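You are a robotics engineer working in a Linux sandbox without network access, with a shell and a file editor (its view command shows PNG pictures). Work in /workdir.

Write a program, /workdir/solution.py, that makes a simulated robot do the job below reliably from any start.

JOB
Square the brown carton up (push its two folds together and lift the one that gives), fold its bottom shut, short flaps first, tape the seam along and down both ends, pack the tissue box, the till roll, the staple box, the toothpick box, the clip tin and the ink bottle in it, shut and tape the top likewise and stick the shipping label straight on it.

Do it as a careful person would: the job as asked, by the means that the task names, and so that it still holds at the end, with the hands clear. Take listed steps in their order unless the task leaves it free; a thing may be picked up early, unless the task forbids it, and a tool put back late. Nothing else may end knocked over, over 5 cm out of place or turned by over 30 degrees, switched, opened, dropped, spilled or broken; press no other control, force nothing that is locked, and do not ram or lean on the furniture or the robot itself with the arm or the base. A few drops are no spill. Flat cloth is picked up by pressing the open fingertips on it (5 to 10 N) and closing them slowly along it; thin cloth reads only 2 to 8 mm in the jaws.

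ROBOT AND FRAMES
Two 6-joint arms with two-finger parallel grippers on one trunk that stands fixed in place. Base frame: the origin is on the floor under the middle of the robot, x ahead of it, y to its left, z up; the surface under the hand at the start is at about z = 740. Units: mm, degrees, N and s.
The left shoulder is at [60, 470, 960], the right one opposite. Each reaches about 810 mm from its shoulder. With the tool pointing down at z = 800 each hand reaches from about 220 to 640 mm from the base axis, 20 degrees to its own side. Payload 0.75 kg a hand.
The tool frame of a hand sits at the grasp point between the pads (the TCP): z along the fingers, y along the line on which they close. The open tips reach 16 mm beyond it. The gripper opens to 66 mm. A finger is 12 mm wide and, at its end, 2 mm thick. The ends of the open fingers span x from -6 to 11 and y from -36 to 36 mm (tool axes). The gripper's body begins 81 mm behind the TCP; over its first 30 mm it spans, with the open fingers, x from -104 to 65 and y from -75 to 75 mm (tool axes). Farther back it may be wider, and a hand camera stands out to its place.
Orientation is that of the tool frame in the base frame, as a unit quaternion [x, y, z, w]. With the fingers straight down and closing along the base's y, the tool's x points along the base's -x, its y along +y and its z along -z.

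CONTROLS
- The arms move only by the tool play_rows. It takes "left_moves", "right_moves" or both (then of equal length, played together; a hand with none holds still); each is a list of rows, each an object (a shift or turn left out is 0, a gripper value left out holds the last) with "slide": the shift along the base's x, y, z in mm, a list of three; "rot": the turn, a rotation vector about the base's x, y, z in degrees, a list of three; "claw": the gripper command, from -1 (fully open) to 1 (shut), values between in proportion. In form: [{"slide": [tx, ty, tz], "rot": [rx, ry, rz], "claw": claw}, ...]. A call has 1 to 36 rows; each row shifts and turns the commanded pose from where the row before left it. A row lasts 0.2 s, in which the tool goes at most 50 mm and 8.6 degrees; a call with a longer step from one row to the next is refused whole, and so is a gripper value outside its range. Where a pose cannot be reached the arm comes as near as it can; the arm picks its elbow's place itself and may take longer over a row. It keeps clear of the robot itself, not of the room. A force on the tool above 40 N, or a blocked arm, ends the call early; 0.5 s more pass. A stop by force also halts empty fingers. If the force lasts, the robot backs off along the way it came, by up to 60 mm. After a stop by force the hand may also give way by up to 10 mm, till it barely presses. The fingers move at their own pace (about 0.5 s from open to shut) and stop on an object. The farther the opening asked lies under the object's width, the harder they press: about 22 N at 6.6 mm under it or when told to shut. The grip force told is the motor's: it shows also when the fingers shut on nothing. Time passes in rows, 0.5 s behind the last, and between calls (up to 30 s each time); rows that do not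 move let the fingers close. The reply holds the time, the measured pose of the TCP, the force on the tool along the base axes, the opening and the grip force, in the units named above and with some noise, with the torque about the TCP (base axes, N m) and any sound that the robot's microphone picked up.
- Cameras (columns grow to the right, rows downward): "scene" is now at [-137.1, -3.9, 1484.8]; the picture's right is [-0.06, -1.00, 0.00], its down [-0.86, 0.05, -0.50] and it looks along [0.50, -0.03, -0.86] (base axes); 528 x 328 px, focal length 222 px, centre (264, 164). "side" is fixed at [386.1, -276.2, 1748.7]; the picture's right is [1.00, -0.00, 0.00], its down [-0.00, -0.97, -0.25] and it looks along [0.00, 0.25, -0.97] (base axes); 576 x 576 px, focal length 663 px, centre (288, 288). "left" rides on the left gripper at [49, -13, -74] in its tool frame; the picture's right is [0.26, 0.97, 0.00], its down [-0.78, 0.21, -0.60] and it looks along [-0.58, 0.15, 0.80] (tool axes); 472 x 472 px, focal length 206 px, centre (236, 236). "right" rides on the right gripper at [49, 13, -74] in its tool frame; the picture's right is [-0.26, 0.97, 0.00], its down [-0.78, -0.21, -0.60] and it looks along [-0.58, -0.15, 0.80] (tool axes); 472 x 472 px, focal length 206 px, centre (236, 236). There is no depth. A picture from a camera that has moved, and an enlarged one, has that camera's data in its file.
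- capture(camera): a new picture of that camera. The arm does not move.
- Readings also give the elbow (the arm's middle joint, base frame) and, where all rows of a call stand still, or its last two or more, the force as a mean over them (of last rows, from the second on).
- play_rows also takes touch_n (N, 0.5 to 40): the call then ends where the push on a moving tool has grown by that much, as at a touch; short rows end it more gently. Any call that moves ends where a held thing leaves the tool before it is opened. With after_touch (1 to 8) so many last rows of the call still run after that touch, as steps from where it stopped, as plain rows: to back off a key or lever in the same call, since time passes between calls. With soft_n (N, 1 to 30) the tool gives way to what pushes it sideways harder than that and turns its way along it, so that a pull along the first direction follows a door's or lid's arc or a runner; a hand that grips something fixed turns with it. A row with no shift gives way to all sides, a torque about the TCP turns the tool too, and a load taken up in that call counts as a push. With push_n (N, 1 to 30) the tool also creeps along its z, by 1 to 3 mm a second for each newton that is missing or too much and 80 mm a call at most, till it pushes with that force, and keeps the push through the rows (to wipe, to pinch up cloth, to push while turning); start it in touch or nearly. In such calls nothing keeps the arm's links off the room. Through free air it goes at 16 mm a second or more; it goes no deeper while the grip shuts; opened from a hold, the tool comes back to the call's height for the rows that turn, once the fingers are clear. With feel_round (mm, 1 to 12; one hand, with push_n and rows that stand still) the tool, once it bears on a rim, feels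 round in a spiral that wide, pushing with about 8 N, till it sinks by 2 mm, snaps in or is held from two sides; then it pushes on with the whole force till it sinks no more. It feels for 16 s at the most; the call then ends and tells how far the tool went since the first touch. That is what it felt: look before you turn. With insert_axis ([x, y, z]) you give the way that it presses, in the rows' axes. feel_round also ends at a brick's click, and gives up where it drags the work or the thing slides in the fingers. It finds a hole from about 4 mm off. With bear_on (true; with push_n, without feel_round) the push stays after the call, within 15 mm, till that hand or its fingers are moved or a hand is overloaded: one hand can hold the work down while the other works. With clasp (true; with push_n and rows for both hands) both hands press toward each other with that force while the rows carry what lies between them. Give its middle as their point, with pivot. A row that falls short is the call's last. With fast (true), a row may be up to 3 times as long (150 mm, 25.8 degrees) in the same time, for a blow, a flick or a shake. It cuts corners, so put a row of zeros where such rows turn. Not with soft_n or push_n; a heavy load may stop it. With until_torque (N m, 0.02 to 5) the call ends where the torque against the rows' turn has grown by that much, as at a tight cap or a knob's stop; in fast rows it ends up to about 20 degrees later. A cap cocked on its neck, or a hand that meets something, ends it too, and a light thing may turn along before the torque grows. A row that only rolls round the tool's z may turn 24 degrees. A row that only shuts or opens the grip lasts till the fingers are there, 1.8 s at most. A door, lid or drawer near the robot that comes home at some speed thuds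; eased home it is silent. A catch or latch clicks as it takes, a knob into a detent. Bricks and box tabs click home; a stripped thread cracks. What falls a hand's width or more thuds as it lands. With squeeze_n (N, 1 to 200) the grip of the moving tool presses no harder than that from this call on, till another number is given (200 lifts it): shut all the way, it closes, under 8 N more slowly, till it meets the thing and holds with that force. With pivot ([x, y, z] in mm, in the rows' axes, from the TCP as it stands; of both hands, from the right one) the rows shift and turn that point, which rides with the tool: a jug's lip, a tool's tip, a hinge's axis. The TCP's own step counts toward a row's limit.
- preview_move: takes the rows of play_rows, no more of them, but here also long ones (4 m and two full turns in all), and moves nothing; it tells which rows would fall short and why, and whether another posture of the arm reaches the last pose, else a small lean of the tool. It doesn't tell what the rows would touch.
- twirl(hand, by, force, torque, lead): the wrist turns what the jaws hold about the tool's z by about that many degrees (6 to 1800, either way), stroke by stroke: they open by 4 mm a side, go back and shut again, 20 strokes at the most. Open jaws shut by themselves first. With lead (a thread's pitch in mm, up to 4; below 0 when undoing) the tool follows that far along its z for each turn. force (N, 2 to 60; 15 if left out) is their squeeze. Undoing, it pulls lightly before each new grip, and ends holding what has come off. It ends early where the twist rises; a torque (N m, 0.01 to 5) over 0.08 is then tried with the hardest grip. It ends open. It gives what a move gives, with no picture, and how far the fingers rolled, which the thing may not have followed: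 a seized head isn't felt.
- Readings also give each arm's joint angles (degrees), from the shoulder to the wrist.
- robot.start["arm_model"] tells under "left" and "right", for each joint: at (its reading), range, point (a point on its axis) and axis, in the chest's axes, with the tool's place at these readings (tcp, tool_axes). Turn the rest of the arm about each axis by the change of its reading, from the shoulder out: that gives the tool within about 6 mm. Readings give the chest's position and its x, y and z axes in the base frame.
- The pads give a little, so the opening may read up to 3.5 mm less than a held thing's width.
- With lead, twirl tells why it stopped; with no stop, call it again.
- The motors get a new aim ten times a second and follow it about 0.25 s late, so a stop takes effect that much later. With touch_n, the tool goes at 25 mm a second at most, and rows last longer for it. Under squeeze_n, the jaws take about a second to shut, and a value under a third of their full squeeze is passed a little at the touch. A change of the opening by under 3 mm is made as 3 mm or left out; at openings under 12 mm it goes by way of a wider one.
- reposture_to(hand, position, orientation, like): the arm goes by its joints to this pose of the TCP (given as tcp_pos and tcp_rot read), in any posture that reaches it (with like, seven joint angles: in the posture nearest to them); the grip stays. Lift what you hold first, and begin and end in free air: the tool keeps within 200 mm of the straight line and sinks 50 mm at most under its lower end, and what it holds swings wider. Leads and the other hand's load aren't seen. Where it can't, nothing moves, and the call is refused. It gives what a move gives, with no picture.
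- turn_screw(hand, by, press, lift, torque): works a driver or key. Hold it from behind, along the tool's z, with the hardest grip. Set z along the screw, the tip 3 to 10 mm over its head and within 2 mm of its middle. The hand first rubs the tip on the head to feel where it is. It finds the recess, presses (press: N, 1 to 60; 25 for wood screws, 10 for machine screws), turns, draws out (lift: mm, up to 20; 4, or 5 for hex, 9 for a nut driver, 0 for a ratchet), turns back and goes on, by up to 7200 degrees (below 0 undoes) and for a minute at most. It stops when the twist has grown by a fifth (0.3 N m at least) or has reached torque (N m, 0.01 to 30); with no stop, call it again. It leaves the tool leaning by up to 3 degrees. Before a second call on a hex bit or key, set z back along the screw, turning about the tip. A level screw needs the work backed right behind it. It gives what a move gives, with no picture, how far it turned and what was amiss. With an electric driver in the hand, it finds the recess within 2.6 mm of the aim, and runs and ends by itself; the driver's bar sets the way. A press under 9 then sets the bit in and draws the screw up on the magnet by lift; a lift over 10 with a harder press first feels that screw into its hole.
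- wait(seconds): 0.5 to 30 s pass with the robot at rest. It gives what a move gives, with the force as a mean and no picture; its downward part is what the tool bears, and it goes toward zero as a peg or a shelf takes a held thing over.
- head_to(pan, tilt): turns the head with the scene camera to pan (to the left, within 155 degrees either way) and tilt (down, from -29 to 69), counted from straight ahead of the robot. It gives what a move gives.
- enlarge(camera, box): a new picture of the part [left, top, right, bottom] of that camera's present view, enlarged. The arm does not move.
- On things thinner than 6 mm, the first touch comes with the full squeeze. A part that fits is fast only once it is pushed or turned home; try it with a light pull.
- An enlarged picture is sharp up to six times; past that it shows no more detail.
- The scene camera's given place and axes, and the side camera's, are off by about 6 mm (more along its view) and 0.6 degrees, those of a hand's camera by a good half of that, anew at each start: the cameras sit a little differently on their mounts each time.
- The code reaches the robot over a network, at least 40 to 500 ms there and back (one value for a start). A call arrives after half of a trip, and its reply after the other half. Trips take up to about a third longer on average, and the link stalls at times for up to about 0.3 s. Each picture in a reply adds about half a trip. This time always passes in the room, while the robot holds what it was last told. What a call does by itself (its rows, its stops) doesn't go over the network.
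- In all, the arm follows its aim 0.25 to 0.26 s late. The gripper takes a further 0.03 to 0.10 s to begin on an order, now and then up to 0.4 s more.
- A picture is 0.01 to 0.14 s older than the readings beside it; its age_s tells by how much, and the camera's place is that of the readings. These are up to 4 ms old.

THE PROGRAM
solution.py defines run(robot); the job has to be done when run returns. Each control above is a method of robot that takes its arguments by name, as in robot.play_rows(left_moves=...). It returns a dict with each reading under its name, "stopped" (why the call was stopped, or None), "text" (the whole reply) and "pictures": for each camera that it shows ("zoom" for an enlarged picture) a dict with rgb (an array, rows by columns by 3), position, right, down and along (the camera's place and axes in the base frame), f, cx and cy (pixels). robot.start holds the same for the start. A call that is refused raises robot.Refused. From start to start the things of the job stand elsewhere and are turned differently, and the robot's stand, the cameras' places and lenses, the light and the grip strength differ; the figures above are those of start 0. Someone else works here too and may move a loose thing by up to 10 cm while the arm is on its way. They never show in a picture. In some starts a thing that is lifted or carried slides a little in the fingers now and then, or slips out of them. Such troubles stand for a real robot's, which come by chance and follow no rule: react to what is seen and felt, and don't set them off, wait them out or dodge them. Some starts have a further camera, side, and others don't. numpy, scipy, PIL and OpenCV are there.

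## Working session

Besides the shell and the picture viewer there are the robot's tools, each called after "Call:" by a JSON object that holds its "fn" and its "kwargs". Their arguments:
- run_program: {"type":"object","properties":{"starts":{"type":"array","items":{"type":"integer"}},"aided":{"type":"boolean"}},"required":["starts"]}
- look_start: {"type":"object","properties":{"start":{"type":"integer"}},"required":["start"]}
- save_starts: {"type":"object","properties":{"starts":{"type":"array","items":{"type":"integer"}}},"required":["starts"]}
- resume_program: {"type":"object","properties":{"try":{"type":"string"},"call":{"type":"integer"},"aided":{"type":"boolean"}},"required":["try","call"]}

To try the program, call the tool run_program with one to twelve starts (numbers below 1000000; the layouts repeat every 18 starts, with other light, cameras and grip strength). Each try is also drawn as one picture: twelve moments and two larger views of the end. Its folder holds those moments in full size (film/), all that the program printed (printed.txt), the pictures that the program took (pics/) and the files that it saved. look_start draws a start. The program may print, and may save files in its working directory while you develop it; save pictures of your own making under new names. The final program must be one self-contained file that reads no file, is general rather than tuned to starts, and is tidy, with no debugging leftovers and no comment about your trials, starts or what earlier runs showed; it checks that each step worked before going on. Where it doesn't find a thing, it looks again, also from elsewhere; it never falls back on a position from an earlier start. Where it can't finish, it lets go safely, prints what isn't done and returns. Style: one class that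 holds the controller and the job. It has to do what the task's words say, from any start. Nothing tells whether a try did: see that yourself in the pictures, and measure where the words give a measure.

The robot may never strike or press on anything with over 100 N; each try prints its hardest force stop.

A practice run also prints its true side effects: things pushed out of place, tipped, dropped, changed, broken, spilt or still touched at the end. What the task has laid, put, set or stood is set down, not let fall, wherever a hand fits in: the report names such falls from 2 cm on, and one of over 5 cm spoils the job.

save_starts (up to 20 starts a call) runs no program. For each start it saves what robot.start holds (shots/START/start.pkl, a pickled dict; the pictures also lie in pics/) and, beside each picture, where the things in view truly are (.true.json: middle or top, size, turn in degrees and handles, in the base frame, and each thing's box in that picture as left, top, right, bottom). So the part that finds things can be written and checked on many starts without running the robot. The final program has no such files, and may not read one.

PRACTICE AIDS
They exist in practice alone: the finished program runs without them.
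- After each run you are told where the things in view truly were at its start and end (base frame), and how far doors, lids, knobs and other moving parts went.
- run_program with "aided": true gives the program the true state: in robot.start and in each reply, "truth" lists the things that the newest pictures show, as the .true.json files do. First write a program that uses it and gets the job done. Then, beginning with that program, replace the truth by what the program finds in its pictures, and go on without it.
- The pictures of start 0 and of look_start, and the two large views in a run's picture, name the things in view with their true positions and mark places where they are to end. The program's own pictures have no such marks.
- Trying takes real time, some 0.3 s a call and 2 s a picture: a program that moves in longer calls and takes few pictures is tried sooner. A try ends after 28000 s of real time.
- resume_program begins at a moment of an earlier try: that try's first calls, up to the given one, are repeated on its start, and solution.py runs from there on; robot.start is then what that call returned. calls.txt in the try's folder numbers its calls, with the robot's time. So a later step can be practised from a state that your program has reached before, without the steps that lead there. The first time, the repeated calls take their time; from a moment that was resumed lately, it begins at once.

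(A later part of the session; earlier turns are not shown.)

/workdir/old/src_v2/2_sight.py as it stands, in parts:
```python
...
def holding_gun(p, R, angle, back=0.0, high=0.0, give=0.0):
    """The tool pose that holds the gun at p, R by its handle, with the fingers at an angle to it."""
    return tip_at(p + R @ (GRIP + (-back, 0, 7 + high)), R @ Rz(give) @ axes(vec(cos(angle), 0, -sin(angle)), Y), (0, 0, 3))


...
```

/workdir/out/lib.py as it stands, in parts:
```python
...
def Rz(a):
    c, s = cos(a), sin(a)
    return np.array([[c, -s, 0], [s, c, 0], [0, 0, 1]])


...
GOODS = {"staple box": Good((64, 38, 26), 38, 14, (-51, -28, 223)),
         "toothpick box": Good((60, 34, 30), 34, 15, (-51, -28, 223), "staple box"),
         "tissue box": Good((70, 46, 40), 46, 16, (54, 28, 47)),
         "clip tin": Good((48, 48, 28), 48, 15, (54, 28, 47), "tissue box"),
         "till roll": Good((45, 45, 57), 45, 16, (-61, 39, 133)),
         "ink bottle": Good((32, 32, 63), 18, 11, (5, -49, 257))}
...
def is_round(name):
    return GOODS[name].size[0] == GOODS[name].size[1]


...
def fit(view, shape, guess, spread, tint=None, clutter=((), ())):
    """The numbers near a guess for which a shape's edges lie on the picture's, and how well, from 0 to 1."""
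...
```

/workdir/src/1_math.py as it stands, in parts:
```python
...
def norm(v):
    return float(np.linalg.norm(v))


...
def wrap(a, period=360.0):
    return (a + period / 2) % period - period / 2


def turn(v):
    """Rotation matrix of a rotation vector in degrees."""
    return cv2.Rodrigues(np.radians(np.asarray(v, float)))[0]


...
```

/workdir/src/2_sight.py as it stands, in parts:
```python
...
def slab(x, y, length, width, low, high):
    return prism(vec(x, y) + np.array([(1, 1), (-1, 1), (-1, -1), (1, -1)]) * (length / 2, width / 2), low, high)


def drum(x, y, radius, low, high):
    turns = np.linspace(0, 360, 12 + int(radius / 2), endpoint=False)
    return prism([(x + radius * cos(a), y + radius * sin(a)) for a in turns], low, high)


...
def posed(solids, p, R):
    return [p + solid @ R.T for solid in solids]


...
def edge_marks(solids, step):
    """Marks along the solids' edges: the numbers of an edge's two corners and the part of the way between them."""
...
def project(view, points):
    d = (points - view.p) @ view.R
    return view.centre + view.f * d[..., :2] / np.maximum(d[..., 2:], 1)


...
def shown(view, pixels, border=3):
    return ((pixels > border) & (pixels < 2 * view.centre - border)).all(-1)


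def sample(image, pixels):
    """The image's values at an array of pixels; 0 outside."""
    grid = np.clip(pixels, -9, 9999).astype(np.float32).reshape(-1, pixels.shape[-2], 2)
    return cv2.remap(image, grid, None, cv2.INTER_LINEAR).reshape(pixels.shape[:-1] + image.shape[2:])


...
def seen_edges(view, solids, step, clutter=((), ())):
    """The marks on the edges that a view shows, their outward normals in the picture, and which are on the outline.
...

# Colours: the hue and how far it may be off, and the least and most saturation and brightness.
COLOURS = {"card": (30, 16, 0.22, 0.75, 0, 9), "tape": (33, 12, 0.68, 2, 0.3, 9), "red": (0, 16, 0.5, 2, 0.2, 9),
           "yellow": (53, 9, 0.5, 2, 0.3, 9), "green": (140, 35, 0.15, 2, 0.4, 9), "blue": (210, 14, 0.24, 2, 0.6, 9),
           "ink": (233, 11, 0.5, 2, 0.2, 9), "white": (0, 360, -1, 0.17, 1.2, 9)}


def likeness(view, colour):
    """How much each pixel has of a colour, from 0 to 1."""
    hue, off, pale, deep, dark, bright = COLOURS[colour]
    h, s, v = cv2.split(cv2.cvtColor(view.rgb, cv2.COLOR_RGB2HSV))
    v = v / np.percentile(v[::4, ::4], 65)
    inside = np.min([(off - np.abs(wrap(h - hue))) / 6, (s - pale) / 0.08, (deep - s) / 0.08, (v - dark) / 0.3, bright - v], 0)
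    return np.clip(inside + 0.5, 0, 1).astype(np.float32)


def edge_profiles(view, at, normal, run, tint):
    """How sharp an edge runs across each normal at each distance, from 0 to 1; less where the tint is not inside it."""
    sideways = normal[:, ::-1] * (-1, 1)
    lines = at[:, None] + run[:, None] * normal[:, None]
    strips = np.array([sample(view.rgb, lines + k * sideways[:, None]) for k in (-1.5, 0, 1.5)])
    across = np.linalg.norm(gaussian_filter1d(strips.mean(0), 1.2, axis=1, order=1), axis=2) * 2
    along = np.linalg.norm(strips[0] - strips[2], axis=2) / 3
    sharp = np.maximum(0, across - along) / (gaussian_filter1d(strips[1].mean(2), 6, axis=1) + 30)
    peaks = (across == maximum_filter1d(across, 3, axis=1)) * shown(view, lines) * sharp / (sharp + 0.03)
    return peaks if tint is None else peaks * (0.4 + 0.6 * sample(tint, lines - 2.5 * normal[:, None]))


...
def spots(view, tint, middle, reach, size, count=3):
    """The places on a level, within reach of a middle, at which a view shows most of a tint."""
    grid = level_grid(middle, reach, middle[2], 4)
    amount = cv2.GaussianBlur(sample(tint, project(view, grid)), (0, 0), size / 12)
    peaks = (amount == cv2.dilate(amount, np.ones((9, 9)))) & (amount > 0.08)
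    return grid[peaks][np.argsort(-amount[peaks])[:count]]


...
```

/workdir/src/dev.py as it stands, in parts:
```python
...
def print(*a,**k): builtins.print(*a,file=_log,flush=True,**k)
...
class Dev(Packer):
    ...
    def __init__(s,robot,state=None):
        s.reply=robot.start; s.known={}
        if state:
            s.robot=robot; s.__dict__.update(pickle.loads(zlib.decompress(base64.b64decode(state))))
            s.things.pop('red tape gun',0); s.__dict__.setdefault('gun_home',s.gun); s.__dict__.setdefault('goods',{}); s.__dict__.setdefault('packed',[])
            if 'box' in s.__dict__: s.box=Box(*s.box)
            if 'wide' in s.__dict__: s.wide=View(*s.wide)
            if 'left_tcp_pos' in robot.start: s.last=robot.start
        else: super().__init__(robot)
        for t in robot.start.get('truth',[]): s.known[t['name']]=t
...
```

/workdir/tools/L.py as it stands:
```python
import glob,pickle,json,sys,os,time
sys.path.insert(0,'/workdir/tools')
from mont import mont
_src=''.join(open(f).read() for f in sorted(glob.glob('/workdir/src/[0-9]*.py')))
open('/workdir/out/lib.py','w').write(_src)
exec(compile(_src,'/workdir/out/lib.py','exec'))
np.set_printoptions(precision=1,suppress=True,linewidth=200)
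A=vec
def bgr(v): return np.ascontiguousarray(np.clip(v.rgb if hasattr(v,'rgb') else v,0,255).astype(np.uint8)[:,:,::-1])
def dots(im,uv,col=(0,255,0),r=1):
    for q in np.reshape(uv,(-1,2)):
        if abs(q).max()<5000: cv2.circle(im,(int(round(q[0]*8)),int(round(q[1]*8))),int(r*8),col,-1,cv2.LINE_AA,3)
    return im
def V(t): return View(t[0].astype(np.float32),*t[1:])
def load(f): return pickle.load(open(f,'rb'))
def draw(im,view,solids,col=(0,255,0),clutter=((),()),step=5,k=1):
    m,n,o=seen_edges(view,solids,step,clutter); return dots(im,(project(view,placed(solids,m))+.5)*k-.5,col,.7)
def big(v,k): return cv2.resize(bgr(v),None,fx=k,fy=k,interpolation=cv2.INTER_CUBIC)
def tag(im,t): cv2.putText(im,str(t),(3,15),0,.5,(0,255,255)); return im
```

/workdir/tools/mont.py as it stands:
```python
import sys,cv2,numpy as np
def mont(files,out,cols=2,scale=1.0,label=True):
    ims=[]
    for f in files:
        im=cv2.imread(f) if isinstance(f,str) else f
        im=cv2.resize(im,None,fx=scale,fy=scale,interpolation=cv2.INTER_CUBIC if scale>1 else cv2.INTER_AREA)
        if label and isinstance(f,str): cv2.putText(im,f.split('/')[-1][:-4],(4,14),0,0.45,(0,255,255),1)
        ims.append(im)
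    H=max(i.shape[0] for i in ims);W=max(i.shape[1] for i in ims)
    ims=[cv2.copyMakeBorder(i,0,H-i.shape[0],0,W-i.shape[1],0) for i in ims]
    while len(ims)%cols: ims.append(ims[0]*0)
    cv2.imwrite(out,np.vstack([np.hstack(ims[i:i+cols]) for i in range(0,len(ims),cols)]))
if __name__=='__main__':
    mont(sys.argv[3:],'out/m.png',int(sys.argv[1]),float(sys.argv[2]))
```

```bash
cd /workdir && cat > /tmp/a.py <<'EOF'
exec(open('/workdir/tools/L.py').read())
COL=dict(zip(GOODS,('yellow','blue','green','red','white','ink')))
def good_solids(name,x,y,yaw,foot):
    a,b,c=GOODS[name].size
    s=[drum(0,0,16,0,42),drum(0,0,9,42,63)] if name=='ink bottle' else [drum(0,0,a/2,0,c)] if a==b else [slab(0,0,a,b,0,c)]
    return posed(s,A(x,y,foot),Rz(yaw))
def feeder(x): return posed([slab(0,0,76,114,75,75.5),slab(0,26,119,117,0,74)],A(x[0],x[1],748),Rz(x[2]))
def board(x): return posed([slab(0,0,230,340,0,8)],A(x[0],x[1],740),Rz(x[2]))
ims=[];seen=set()
for f in sorted(glob.glob('/workdir/runs/*/d_*_goods.pkl')):
    s=f.split('start')[1].split('/')[0]
    if s in seen: continue
    seen.add(s); d=load(f); v=V(d['view']); K=d['known']; t0=time.time(); im=big(v,1.5)
    w=likeness(v,'white'); rs=sorted((fit(v,feeder,(*p[:2],yaw),(10,10,12)) for p in spots(v,w,A(480,180,823),250,76,4) for yaw in range(0,360,30)),key=lambda r:-r[0])
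    q,L=rs[0]; t=K['shipping label']; o=f"{s:2s} L {q:.2f}/{max(r[0] for r in rs if norm(wrap(r[1]-L))>8):.2f} {wrap(L-A(*t['centre'][:2],t['yaw']))}"; off=L[:2]-t['centre'][:2]
    cl=feeder(L); draw(im,v,cl,k=1.5); al=list(cl)
    for n in GOODS:
        w=likeness(v,COL[n]); t=K[n]
        rs=sorted((fit(v,lambda x:good_solids(n,*x,748),(*p[:2],yaw),(7,7,.01 if is_round(n) else 12),w,(cl,())) for p in spots(v,w,A(*(L[:2]-Rz(L[2])[:2,1]*150),748+.7*GOODS[n].size[2]),220,35,6) for yaw in range(0,1 if is_round(n) else 180,30)),key=lambda r:-r[0])
        if not rs: o+=f' | {n[:3]} NONE'; continue
        q,x=rs[0]; e=x[:2]-t['centre'][:2]-off
        o+=f" | {n[:3]} {q*100:.0f}/{100*max([0]+[r[0] for r in rs if norm((r[1]-x)[:2])>12]):.0f} {e[0]:.0f},{e[1]:.0f}"+('' if is_round(n) else f",{wrap(x[2]-t['yaw'],180):.0f}"); draw(im,v,good_solids(n,*x,748),clutter=(cl,()),k=1.5); al+=good_solids(n,*x,748)
    t=K['goods board']; q,x=fit(v,board,(*(L[:2]-Rz(L[2])[:2,1]*80),L[2]),(10,10,4),likeness(v,'card'),(al,())); o+=f" | B {q:.2f} {wrap(x-A(*(t['centre'][:2]+off),t['yaw']),180)}"
    print(o,'%.0fs'%(time.time()-t0)); ims.append(im[60:,130:660])
mont(ims[:6],'/workdir/out/m.png',3)
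EOF
OMP_NUM_THREADS=1 python3 /tmp/a.py
```

```text
13 L 0.61/0.47 [-3.   3.4  0.1] | sta 45/18 -0,-2,-1 | too 42/18 -0,-3,-0 | tis 32/18 -1,-3,1 | cli 57/0 -2,-3 | til 56/27 1,-2 | ink 30/0 -2,-2 | B 0.71 [ 2.  -1.8  0.2] 1s
0  L 0.65/0.46 [-3.5 -0.7  0.3] | sta 36/22 -13,3,-1 | too 43/12 -1,1,1 | tis 37/20 -1,0,0 | cli 54/0 -1,1 | til 46/34 -1,1 | ink 32/0 -2,0 | B 0.81 [-0.   1.1  0.3] 2s
11 L 0.77/0.53 [ 1.  -1.4 -0.1] | sta 31/21 1,-12,-2 | too 61/30 -3,1,0 | tis 33/21 -1,-0,-1 | cli 64/0 -2,0 | til 49/21 -2,-0 | ink 51/0 -3,-1 | B 0.65 [0.4 0.  0.2] 1s
16 L 0.70/0.51 [-6.5  5.4  0.8] | sta 47/21 -5,1,0 | too 62/28 -4,-2,0 | tis 39/20 -4,-0,1 | cli 66/0 -5,0 | til 69/35 -3,-2 | ink 32/0 -8,-2 | B 0.72 [-1.  -0.6  0.9] 1s
3  L 0.65/0.47 [-0.2 -6.6  0.2] | sta 53/26 2,3,-1 | too 36/24 -31,5,1 | tis 29/15 2,0,0 | cli 0/0 -10,3 | til 53/13 1,2 | ink 30/0 -3,-1 | B 0.74 [-0.3  0.9 -0.4] 1s
4  L 0.65/0.45 [ 1.1 -3.4 -0.8] | sta 43/28 -15,0,-1 | too 38/15 -3,-0,-1 | tis 42/20 -1,2,-0 | cli 63/0 -2,1 | til 51/14 -2,-0 | ink 31/0 -4,0 | B 0.65 [-0.5  0.5 -0.7] 1s
5  L 0.76/0.53 [-4.8 -1.9  0.3] | sta 37/34 -1,-12,1 | too 28/15 -2,-1,1 | tis 45/20 -0,0,-0 | cli 61/0 -1,0 | til 61/37 -1,-1 | ink 43/0 -2,-1 | B 0.53 [-2.9  1.1 -0.2] 2s
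9  L 0.75/0.49 [ 1.6 -0.2 -0.3] | sta 41/27 -4,-1,-1 | too 33/16 -3,-2,1 | tis 35/19 -3,-1,0 | cli 70/0 -2,-1 | til 56/27 -1,-1 | ink 55/0 -4,-1 | B 0.63 [-0.9 -1.2 -0.3] 1s
1  L 0.64/0.59 [-5.1  0.8 -0.2] | sta 47/0 1,1,-1 | too 31/23 -35,-1,1 | tis 31/16 3,-0,0 | cli 0/0 -7,-1 | til 49/20 2,0 | ink 30/0 -2,-2 | B 0.61 [ 1.   1.  -0.1] 1s
7  L 0.60/0.39 [-5.1  0.4  0.1] | sta 46/35 2,0,-0 | too 34/16 2,2,-1 | tis 42/23 1,0,-0 | cli 64/0 2,1 | til 56/9 1,2 | ink 36/0 -2,-0 | B 0.75 [0.6 1.7 0.4] 2s
2  L 0.60/0.60 [-4.3  5.2  0.6] | sta 41/25 2,18,-1 | too 33/23 -12,-2,1 | tis 27/17 2,-2,0 | cli 56/0 3,-2 | til 62/16 3,-1 | ink 32/0 -2,-2 | B 0.43 [ 1.1 -0.7  0.2] 1s
6  L 0.67/0.67 [10.4 -5.6  0.1] | sta 33/19 -30,21,1 | too 37/35 -57,12,-87 | tis 34/16 -8,1,-0 | cli 68/0 -9,2 | til 61/15 -10,1 | ink 37/0 -11,1 | B 0.60 [-11.7   0.3  -0.3] 1s
10 L 0.63/0.58 [ 5.3 -8.9  0.1] | sta 52/22 3,3,-0 | too 73/49 -0,3,-0 | tis 36/21 3,2,0 | cli 63/0 1,4 | til 59/15 -0,3 | ink 32/0 -3,1 | B 0.64 [ 1.1  1.8 -0.5] 2s
8  L 0.66/0.42 [ 1.7 -2.1  0.3] | sta 54/26 3,2,0 | too 45/20 2,2,-0 | tis 36/15 3,1,0 | cli 64/0 3,2 | til 55/15 2,1 | ink 31/0 -1,-0 | B 0.80 [ 1.8  0.4 -0.1] 1s
```

View /workdir/out/m.png

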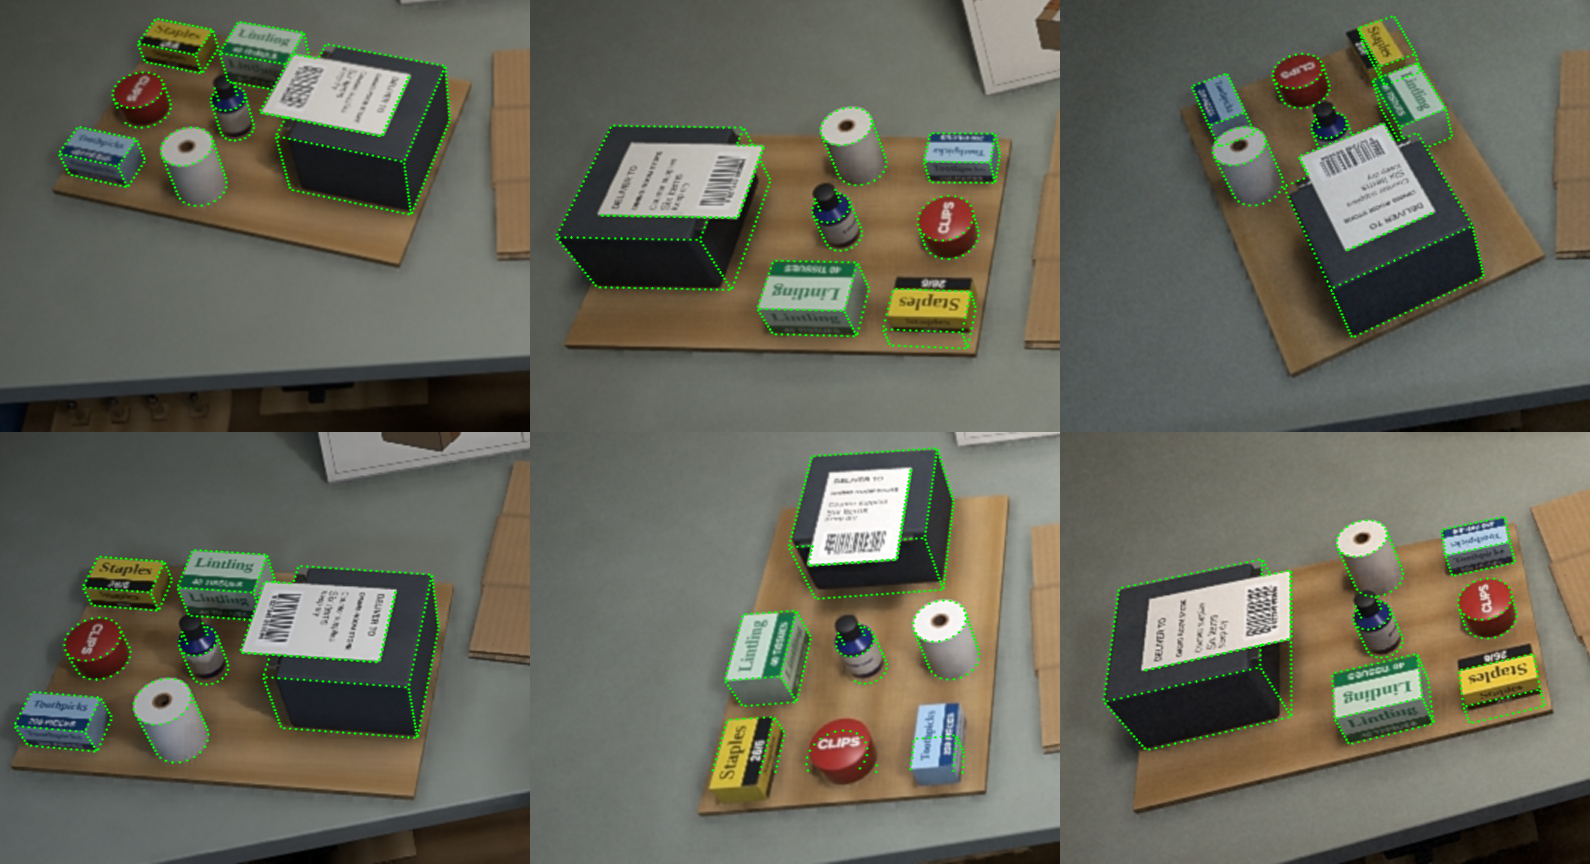

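```bash
cd /workdir && cat > /tmp/b.py <<'EOF'
exec(open('/tmp/a.py').read().split('ims=[]')[0])
f=glob.glob('/workdir/runs/*start3/d_*_goods.pkl')[0]; d=load(f); v=V(d['view']); t=d['known']['clip tin']; print(v.centre,v.f,v.rgb.shape)
S=good_solids('clip tin',*t['centre'][:2],0,748); print(len(edge_marks(S,4)),len(seen_edges(v,S,4)[0]),project(v,S[0][1,0]))
# shape parameters of the feeder and bottle
seen=set()
for f in sorted(glob.glob('/workdir/runs/*/d_*_goods.pkl')):
    s=f.split('start')[1].split('/')[0]
    if s in seen: continue
    seen.add(s); d=load(f); v=V(d['view']); t=d['known']['shipping label']
    q,L=fit(v,lambda x:feeder(x)[:1],(*t['centre'][:2],t['yaw']),(3,3,1))
    sh=lambda x: posed([slab(0,0,76,114,75,75.5),slab(0,(x[0]+x[1])/2,x[2],x[1]-x[0],0,x[3])],A(L[0],L[1],748),Rz(L[2]))
    r=fit(v,sh,(-25,85,120,74),(4,3,3,2)); t=d['known']['ink bottle']
    sh=lambda x: posed([drum(0,0,x[2],0,x[3]),drum(0,0,x[4],x[5],x[6])],A(x[0],x[1],748),Rz(0))
    r2=fit(v,sh,(*t['centre'][:2],16,42,9,50,63),(4,4,.3,3,1,2,.3))
    print(s,'%.2f'%q,r[1],'%.2f'%r[0],r2[1][2:],'%.2f'%r2[0])
EOF
python3 /tmp/b.py
```

```text
[558.4 134.9] 668.6 (328, 528, 3)
216 31 [289.5 231.8]
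13 0.91 [-24.2  82.9 117.   72.6] 0.84 [15.7 39.7  9.2 48.3 62.8] 0.67
0 0.84 [-23.3  84.6 118.5  73.7] 0.81 [16.1 38.1  9.3 50.2 63. ] 0.73
11 0.91 [-25.1  83.7 120.1  72.5] 0.86 [15.9 47.2  9.1 49.7 62.9] 0.45
16 0.94 [-23.4  83.6 118.9  72.9] 0.84 [16.  31.9  9.2 49.8 63. ] 0.77
3 0.91 [-22.3  84.7 118.4  72.9] 0.85 [15.9 38.7  9.4 49.1 62.9] 0.73
4 0.93 [-23.3  83.8 117.4  73.3] 0.85 [16.  37.7  9.2 50.2 63. ] 0.74
5 0.92 [-24.5  84.4 118.4  72.9] 0.82 [16.  35.6  9.3 50.5 62.9] 0.48
9 0.92 [-24.6  83.6 118.5  73.2] 0.85 [16.  46.3  9.4 49.9 63. ] 0.48
1 0.90 [-22.2  84.1 119.   73.7] 0.77 [16.  38.9  9.1 50.1 63. ] 0.69
7 0.91 [-22.8  84.6 119.2  72.6] 0.83 [15.8 39.2  9.3 49.7 63. ] 0.73
2 0.94 [-22.5  84.2 118.7  73. ] 0.84 [15.7 38.8  9.2 49.6 62.9] 0.67
6 0.95 [-22.9  84.3 118.3  72.7] 0.86 [15.9 40.4  9.1 48.1 63. ] 0.77
10 0.92 [-21.3  85.3 119.4  72.5] 0.82 [16.  38.2  9.1 50.1 62.9] 0.71
8 0.93 [-23.1  84.1 118.2  73.3] 0.85 [15.9 38.6  9.3 50.2 63. ] 0.74
```

```bash
cd /workdir && python3 - <<'EOF'
s=open('src/2_sight.py').read()
s=s.replace("(pixels < 2 * view.centre - border)","(pixels < np.array(view.rgb.shape[1::-1]) - 1 - border)")
i=s.index('# Colours:'); j=s.index('def edge_profiles')
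s=s[:i]+'''# Colours: the hue and how far it may be off, and the least and most saturation and brightness.
COLOURS = {"card": (30, 15, 0.22, 0.75, 0.15, 9), "grey": (0, 360, -1, 0.12, 0.35, 1.2), "white": (0, 360, -1, 0.2, 1.2, 9),
           "tape": (33, 12, 0.68, 2, 0.3, 9), "red": (0, 16, 0.5, 2, 0.2, 9), "yellow": (53, 9, 0.5, 2, 0.3, 9),
           "green": (135, 40, 0.13, 2, 0.4, 9), "blue": (212, 14, 0.22, 2, 0.5, 9), "ink": (233, 11, 0.5, 2, 0.2, 9)}


def likeness(view, colour, *ground):
    """How much each pixel has of a colour, from 0 to 1, less what it has of the colours of the ground."""
    few = view.rgb[::4, ::4].reshape(-1, 3)
    neutral = np.median(np.vstack([few[(np.ptp(few, axis=1) < 0.2 * few.max(1)) & (few.max(1) > 50)], np.full((99, 3), 99)]), 0)
    balanced = view.rgb * np.float32(neutral.mean() / neutral / np.percentile(few.max(1), 65))
    h, s, v = cv2.split(cv2.cvtColor(balanced, cv2.COLOR_RGB2HSV))

    def share(hue, off, pale, deep, dark, bright):
        within = [(off - np.abs(wrap(h - hue))) / 6, (s - pale) / 0.08, (deep - s) / 0.08, (v - dark) / 0.2, (bright - v) / 0.2]
        return np.clip(np.min(within, 0) + 0.5, 0, 1)

    return np.float32(share(*COLOURS[colour]) - sum(share(*COLOURS[other]) for other in ground))


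'''+s[j:]
s=s.replace("    return peaks if tint is None else peaks * (0.4 + 0.6 * sample(tint, lines - 2.5 * normal[:, None]))","""    inside = 1 if tint is None else sample(tint, lines - 2.5 * normal[:, None])
    return peaks * (0.8 + 0.2 * inside) + np.minimum(inside, 0) * (0.2 + 0.5 * peaks)""")
open('src/2_sight.py','w').write(s)
s=open('/tmp/a.py').read()
s=s.replace("drum(0,0,16,0,42),drum(0,0,9,42,63)","drum(0,0,16,0,39),drum(0,0,9.2,50,63)").replace("slab(0,26,119,117,0,74)","slab(0,30.5,118.5,107.5,0,73)").replace("w=likeness(v,COL[n])","w=likeness(v,COL[n],'card',*['grey'][:n not in('till roll','ink bottle')])").replace("likeness(v,'card')","likeness(v,'card','grey')")
open('/tmp/a.py','w').write(s)
EOF
OMP_NUM_THREADS=1 python3 /tmp/a.py
```

```text
13 L 0.77/0.45 [-2.2  2.8  0.9] | sta 35/8 -1,-2,1 | too 60/22 -2,-2,0 | tis 45/14 -2,-2,-0 | cli 55/0 -3,-2 | til 71/24 -0,-2 | ink 51/0 -0,-1 | B 0.70 [ 1.  -1.   0.4] 2s
0  L 0.82/0.42 [-3.1  0.5  0.3] | sta 34/24 -1,-1,1 | too 61/21 -1,1,0 | tis 38/14 -1,-1,-1 | cli 59/0 -1,-0 | til 61/35 -1,-1 | ink 57/0 0,-0 | B 0.81 [-0.6 -0.4  0.4] 2s
11 L 0.84/0.54 [ 1.2 -1.9  0.7] | sta 32/14 -3,1,-0 | too 65/23 -3,1,1 | tis 35/12 -1,0,-1 | cli 68/0 -3,0 | til 65/34 -1,0 | ink 64/0 -0,1 | B 0.66 [0.1 0.6 0.2] 2s
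16 L 0.83/0.50 [-6.3  5.2  1. ] | sta 38/12 -5,1,0 | too 68/21 -5,-2,0 | tis 50/22 -4,0,1 | cli 67/0 -5,0 | til 80/30 -3,-1 | ink 58/0 -2,-0 | B 0.70 [-1.4 -0.2  0.9] 2s
3  L 0.84/0.47 [ 0.4 -6.3 -0.1] | sta 37/12 2,2,-0 | too 49/19 1,2,0 | tis 37/15 1,0,-0 | cli 63/0 1,2 | til 60/18 -0,1 | ink 62/0 2,2 | B 0.72 [ 1.6  0.3 -0.3] 1s
4  L 0.83/0.47 [ 1.  -2.7 -1.3] | sta 36/27 -2,1,-0 | too 62/27 -3,-0,0 | tis 44/18 -1,1,-0 | cli 63/0 -2,0 | til 49/21 -1,-1 | ink 57/0 -1,0 | B 0.68 [-0.  -0.8 -0.9] 1s
5  L 0.80/0.46 [-4.  -1.8  0.2] | sta 48/23 -3,1,1 | too 44/16 -3,-1,1 | tis 42/16 -1,-0,-0 | cli 58/0 -2,0 | til 73/38 -2,-1 | ink 57/0 -1,-0 | B 0.53 [-0.3  0.8 -0.1] 2s
9  L 0.83/0.47 [ 1.6 -0.5 -0.6] | sta NONE | too 48/16 -3,-2,1 | tis 43/12 -3,-1,-1 | cli 74/0 -2,-0 | til 67/34 -1,-1 | ink 69/0 -1,-0 | B 0.62 [-1.  -1.2 -0.4] 1s
1  L 0.83/0.50 [-2.8  0.9  0.1] | sta 37/17 -1,0,-0 | too 64/23 -1,1,0 | tis 39/16 0,-0,0 | cli 55/0 -1,1 | til 69/26 -1,-0 | ink 59/0 1,0 | B 0.65 [ 0.5  0.7 -0.1] 1s
7  L 0.82/0.43 [-5.1  1.7 -0.4] | sta 43/14 2,-1,0 | too 66/21 1,1,0 | tis 47/26 0,-1,-0 | cli 65/0 2,-0 | til 61/13 1,1 | ink 63/0 2,-1 | B 0.76 [0.7 0.3 0.5] 2s
2  L 0.82/0.52 [-2.4  4.7  0.7] | sta 23/13 0,18,-1 | too 73/34 2,-1,1 | tis 32/7 1,-1,1 | cli 60/0 1,-1 | til 72/23 1,-0 | ink 63/0 1,-0 | B 0.52 [ 1.8 -1.   0.3] 2s
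6  L 0.86/0.53 [ 0.9 -5.9 -0.1] | sta 40/15 2,2,0 | too 75/27 -0,2,-0 | tis 44/19 2,2,-0 | cli 69/0 1,3 | til 72/23 -1,1 | ink 63/0 1,2 | B 0.69 [ 0.2  0.4 -0.3] 2s
10 L 0.80/0.50 [ 5.8 -7.8 -0.1] | sta 38/16 2,1,-0 | too 75/39 -1,2,0 | tis 31/13 2,1,0 | cli 66/0 0,3 | til 72/23 -1,1 | ink 58/0 1,1 | B 0.63 [ 0.9  1.  -0.5] 2s
8  L 0.85/0.47 [ 1.8 -1.7  0.1] | sta 51/10 3,1,0 | too 68/20 2,2,0 | tis 42/23 3,0,0 | cli 66/0 3,2 | til 70/16 1,0 | ink 61/0 2,0 | B 0.80 [ 2.  -0.2  0. ] 2s
```

```bash
cd /workdir && cat > /tmp/b.py <<'EOF'
exec(open('/tmp/a.py').read().split('ims=[]')[0])
import matplotlib; matplotlib.use('Agg'); import matplotlib.pyplot as plt
EOF
python3 /tmp/b.py 2>&1 | tail -1; cat > /tmp/b.py <<'EOF'
exec(open('/tmp/a.py').read().split('ims=[]')[0])
def hsv(view):
    few = view.rgb[::4, ::4].reshape(-1, 3)
    neutral = np.median(np.vstack([few[(np.ptp(few, axis=1) < 0.2 * few.max(1)) & (few.max(1) > 50)], np.full((99, 3), 99)]), 0)
    return cv2.cvtColor(view.rgb * np.float32(neutral.mean() / neutral / np.percentile(few.max(1), 65)), cv2.COLOR_RGB2HSV)
def mask(v,S,e=3):
    m=np.zeros(v.rgb.shape[:2],np.uint8)
    for s in S: cv2.fillConvexPoly(m,cv2.convexHull(project(v,s.reshape(-1,3)).astype(np.float32)).round().astype(int),1)
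    return (cv2.erode if e>0 else cv2.dilate)(m,np.ones((abs(e),)*2))>0
seen=set(); P={}
for f in sorted(glob.glob('/workdir/runs/*/d_*_goods.pkl')):
    s=f.split('start')[1].split('/')[0]
    if s in seen: continue
    seen.add(s); d=load(f); v=V(d['view']); K=d['known']; H=hsv(v); t=K['clip tin']
    off=fit(v,lambda x:good_solids('clip tin',*x,748),(*t['centre'][:2],0),(5,5,.01))[1][:2]-t['centre'][:2]
    pl=lambda n:(*(K[n]['centre'][:2]+off),K[n]['yaw']); al=feeder(pl('shipping label'))
    for n in GOODS: S=good_solids(n,*pl(n),748); al+=S; P.setdefault(n,[]).append(H[mask(v,S,5)][::3])
    P.setdefault('board',[]).append(H[mask(v,board(pl('goods board')),5)&~mask(v,al,-7)][::20])
    o=H[~mask(v,al+board(pl('goods board')),-7)]; P.setdefault('rest',[]).append(o[::150])
im=np.zeros((800,1440,3),np.uint8)
for n,c in (('rest',(110,110,110)),('board',(40,90,150)),('staple box',(0,255,255)),('toothpick box',(255,200,100)),('tissue box',(0,255,0)),('clip tin',(0,0,255)),('till roll',(255,255,255)),('ink bottle',(255,0,200))):
    p=np.vstack(P[n]); p=p[p[:,2]>.25]; x=((p[:,0]+30)%360*4).astype(int).clip(0,1439); im[(399-p[:,1]*399).astype(int),x]=c
    im[(799-p[:,1]*399).astype(int),(p[:,2]*600).astype(int).clip(0,1439)]=c
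for h in range(0,331,30): cv2.putText(im,str(h),((h+30)*4,12),0,.4,(255,255,255))
for k in range(0,24,2): cv2.putText(im,str(k/10),(k*60,412),0,.4,(255,255,255))
cv2.imwrite('/workdir/out/m.png',im)
EOF
python3 /tmp/b.py
```

```text
ModuleNotFoundError: No module named 'matplotlib'
```

View /workdir/out/m.png

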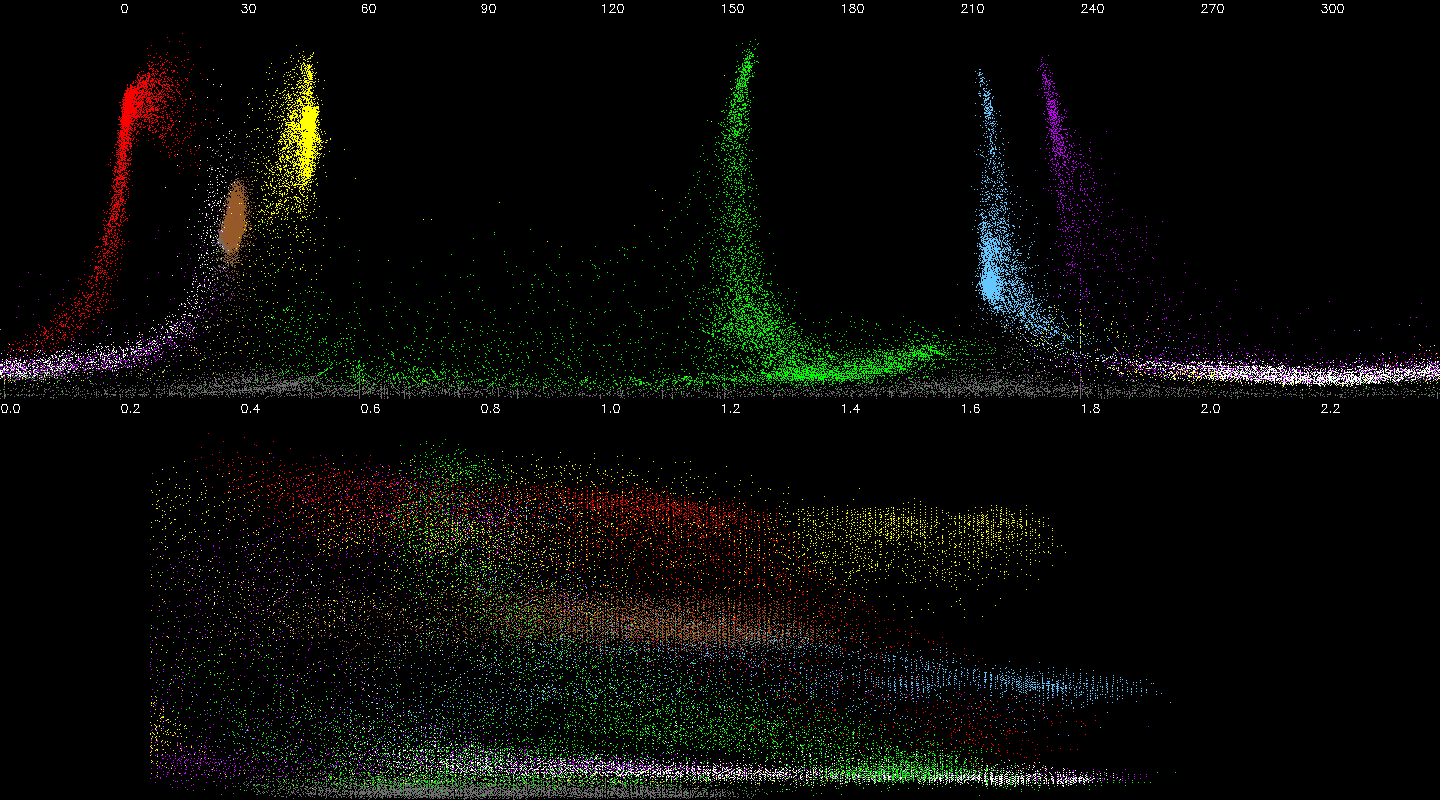

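```bash
cd /workdir && python3 - <<'EOF'
s=open('src/2_sight.py').read()
i=s.index('COLOURS ='); j=s.index('def likeness')
s=s[:i]+'''COLOURS = {"card": (26, 10, 0.22, 0.64, 0.15, 9), "grey": (0, 360, -1, 0.07, 0.35, 1.3), "white": (0, 360, -1, 0.16, 1.2, 9),
           "tape": (30, 12, 0.66, 2, 0.3, 9), "red": (0, 14, 0.5, 2, 0.2, 9), "yellow": (47, 10, 0.45, 2, 0.2, 9),
           "green": (155, 35, 0.1, 2, 0.3, 9), "blue": (212, 10, 0.18, 2, 0.4, 9), "ink": (232, 10, 0.45, 2, 0.2, 9)}


'''+s[j:]
open('src/2_sight.py','w').write(s)
EOF
OMP_NUM_THREADS=1 python3 /tmp/a.py | cut -c1-3,33-175; cat > /tmp/b.py <<'EOF'
exec(open('/workdir/tools/L.py').read())
def gun(x): return [slab(x[0],-17,x[1],x[2],x[3],x[4]),drum(43,7.5,x[5],x[6],x[7]),drum(43,7.5,x[8],0,x[7]+.3),drum(x[9],x[10],x[11],-25,x[12])]
x0=A(-93,130,22,-20,20,55,-23,25,38,141.5,-50,12,25); sp=A(2,3,1,3,3,1,2,2,2,2,2,1,2)
R=[]
for f in sorted(glob.glob('/workdir/runs/05*/d_*_gun.pkl')):
    d=load(f); v=V(d['view']); t=d['known']['red tape gun']
    q,x=fit(v,lambda x:posed(gun(x0),A(x[0],x[1],777),Rz(x[2])),(*t['centre'][:2],t['yaw']),(6,6,2))
    sh=lambda y:posed(gun(y),A(x[0],x[1],777),Rz(x[2])); y=x0
    for k in range(3): q2,y=fit(v,sh,y,sp)
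    R.append(y); print(f[23:26],'%.2f %.2f'%(q,q2),x-(*t['centre'][:2],t['yaw']),y)
print(np.median(R,0))
ims=[draw(big(v,2.5),v,sh(y),k=2.5)[100:,300:1000]]
for f in sorted(glob.glob('/workdir/runs/094*/d_*_held.pkl')):
    d=load(f); v=V(d['head']); p,R=holding_gun(np.zeros(3),np.eye(3),*d['true'],-d['wag']); G=d['tool'][1]@R.T; P=d['tool'][0]-G@p
    q,x=fit(v,lambda x:posed(gun(x0)[:2],P+x[:3],G@turn(x[3:])),np.zeros(6),(4,4,4,1,1,1),None,((),d['balls'])); print(q,x); P=P+x[:3]; G=G@turn(x[3:])
    g=np.stack(np.broadcast_arrays(np.arange(-60,180,1/3)[:,None],np.arange(-80,70,1/3),-29.),-1); im=bgr(sample(v.rgb,project(v,P+g@G.T))*1.4)
    for a in range(-60,180,20): cv2.line(im,(0,(a+60)*3),(450,(a+60)*3),(0,150,0)); cv2.putText(im,str(a),(0,(a+60)*3),0,.4,(0,255,255))
    for a in range(-80,70,20): cv2.line(im,((a+80)*3,0),((a+80)*3,720),(0,150,0)); cv2.putText(im,str(a),((a+80)*3,12),0,.4,(0,255,255))
    ims.append(im)
cv2.imwrite('/workdir/out/m.png',np.hstack(ims))
EOF
python3 /tmp/b.py
```

```text
13 | sta 59/16 -1,-2,-1 | too 60/21 -1,-2,-1 | tis 46/17 -2,-2,0 | cli 58/0 -2,-2 | til 71/24 -0,-2 | ink 51/0 1,-1 | B 0.70 [ 1.1 -1.5  0.4] 2s
0  | sta 62/31 -1,-1,-0 | too 67/22 -1,0,0 | tis 46/22 -1,-1,-0 | cli 63/0 -1,-0 | til 61/35 -1,-1 | ink 56/0 0,-0 | B 0.81 [-0.3 -0.   0.3] 2s
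11 | sta 43/14 -4,0,0 | too 65/42 -3,1,0 | tis 43/14 -1,0,-2 | cli 66/0 -3,1 | til 65/30 -1,0 | ink 64/0 -0,1 | B 0.65 [0.  0.9 0.3] 2s
16 | sta 56/18 -5,1,1 | too 68/23 -5,-2,-0 | tis 55/25 -4,0,1 | cli 66/0 -5,0 | til 79/31 -3,-2 | ink 59/0 -2,-0 | B 0.69 [-1.2 -0.3  0.9] 2s
3  | sta 62/23 3,2,-0 | too 58/19 1,2,-0 | tis 42/19 1,0,0 | cli 63/0 1,2 | til 60/19 -0,1 | ink 64/0 3,1 | B 0.72 [ 1.8  0.2 -0.3] 1s
4  | sta 63/29 -2,1,-1 | too 70/30 -3,-1,-1 | tis 53/23 -1,1,-0 | cli 66/0 -2,0 | til 49/21 -1,-1 | ink 57/0 -1,0 | B 0.67 [ 0.1 -0.7 -0.7] 1s
5  | sta 53/37 -3,0,-0 | too 47/45 -277,-59,-90 | tis 50/25 -2,-0,-0 | cli 59/0 -2,0 | til 73/46 -2,-1 | ink 58/0 -1,-0 | B 0.50 [-0.2  0.7 -0. ] 
9  | sta 53/37 -4,-1,-1 | too 55/16 -3,-2,1 | tis 52/23 -3,-1,-1 | cli 74/0 -2,-0 | til 67/35 -1,-1 | ink 70/0 -1,-0 | B 0.65 [-0.9 -1.1 -0.4] 2s
1  | sta 59/19 -1,0,-0 | too 64/22 -1,1,1 | tis 54/19 1,-0,0 | cli 60/0 -1,1 | til 69/25 -1,-0 | ink 59/0 1,-0 | B 0.65 [ 0.5  0.7 -0.1] 1s
7  | sta 61/22 2,-1,0 | too 64/20 1,0,0 | tis 52/29 0,-1,-1 | cli 66/0 2,-0 | til 62/13 1,1 | ink 65/0 2,-0 | B 0.77 [1.  0.  0.5] 2s
2  | sta 48/32 1,-2,1 | too 69/35 2,-1,0 | tis 45/16 1,-1,1 | cli 59/0 1,-1 | til 72/24 1,-0 | ink 59/0 2,-0 | B 0.48 [1.1 1.  0.7] 2s
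6  | sta 60/19 2,2,-0 | too 75/28 -0,2,-0 | tis 56/24 1,2,-1 | cli 68/0 1,3 | til 72/24 -1,1 | ink 63/0 1,2 | B 0.70 [ 0.3  0.4 -0.4] 2s
10 | sta 50/16 2,1,-0 | too 74/24 -0,2,-0 | tis 43/8 2,1,-1 | cli 66/0 0,3 | til 72/22 -1,1 | ink 58/0 1,1 | B 0.62 [ 0.8  1.2 -0.5] 2s
8  | sta 68/28 3,1,-1 | too 69/20 2,2,-0 | tis 49/24 3,0,0 | cli 68/0 2,1 | til 70/18 1,0 | ink 62/0 2,1 | B 0.80 [ 2.  -0.1 -0. ] 2s
13/ 0.38 0.58 [-5.7  5.9  0.2] [-90.9 138.3  22.7 -25.1  19.6  55.2 -25.9  23.8  36.7 143.1 -51.3  11.8  28.5]
0/d 0.42 0.62 [-12.4   5.    0.2] [-87.7 136.9  21.  -18.   19.1  54.5 -24.3  26.5  37.2 143.4 -51.4  12.   30.8]
11/ 0.41 0.63 [-1.5  0.5  1.4] [-90.9 141.4  19.8 -22.6  16.9  54.  -23.3  24.8  38.2 143.8 -51.6  12.3  28.7]
16/ 0.43 0.69 [-1.8  8.7 -0.8] [-90.8 139.9  21.2 -21.3  21.2  54.  -23.3  24.3  38.5 147.3 -47.7  11.9  27.8]
3/d 0.41 0.70 [-11.6  -2.5  -0.3] [-86.8 133.6  20.5 -21.   17.   53.5 -23.7  24.7  38.  143.6 -50.3  11.9  28.6]
4/d 0.44 0.59 [-11.6   1.4  -1. ] [-88.2 130.9  20.4 -18.2  20.1  54.  -23.3  24.2  36.6 141.6 -49.5  11.7  24.1]
5/d 0.37 0.54 [-7.1  4.1  0.5] [-90.  140.2  20.3 -24.2  16.9  54.  -22.4  25.1  36.6 142.4 -51.2  12.   29.4]
9/d 0.42 0.60 [-5.1  3.1  0.1] [-95.7 133.1  21.2 -20.5  16.9  54.2 -23.2  24.3  37.8 144.9 -52.6  12.3  27.5]
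1/d 0.40 0.58 [-13.3   6.6   0.7] [-87.2 131.6  19.9 -21.7  17.4  53.7 -28.2  24.3  37.1 142.3 -51.4  12.3  28.2]
7/d 0.36 0.54 [-5.   8.8  0.3] [-91.3 135.4  20.1 -25.1  22.1  54.  -25.5  26.2  37.  143.7 -51.4  12.   29.2]
2/d 0.41 0.59 [-1.6 10.   0.8] [-95.3 132.1  19.5 -21.8  16.1  54.3 -23.1  23.8  38.  144.2 -52.1  12.   27.7]
6/d 0.39 0.61 [-10.2   0.1   0.2] [-86.7 134.5  20.8 -21.5  16.9  53.5 -23.9  24.3  36.9 143.5 -51.3  12.4  27.8]
[-90.4 135.   20.4 -21.6  17.2  54.  -23.5  24.3  37.2 143.5 -51.4  12.   28.3]
0.4427029038578464 [ 5.8 -6.5 -2.1  0.6 -0.7 -3.1]
0.45665802204705497 [ 4.8 -1.4 -2.9  0.1 -1.3 -1.7]
```

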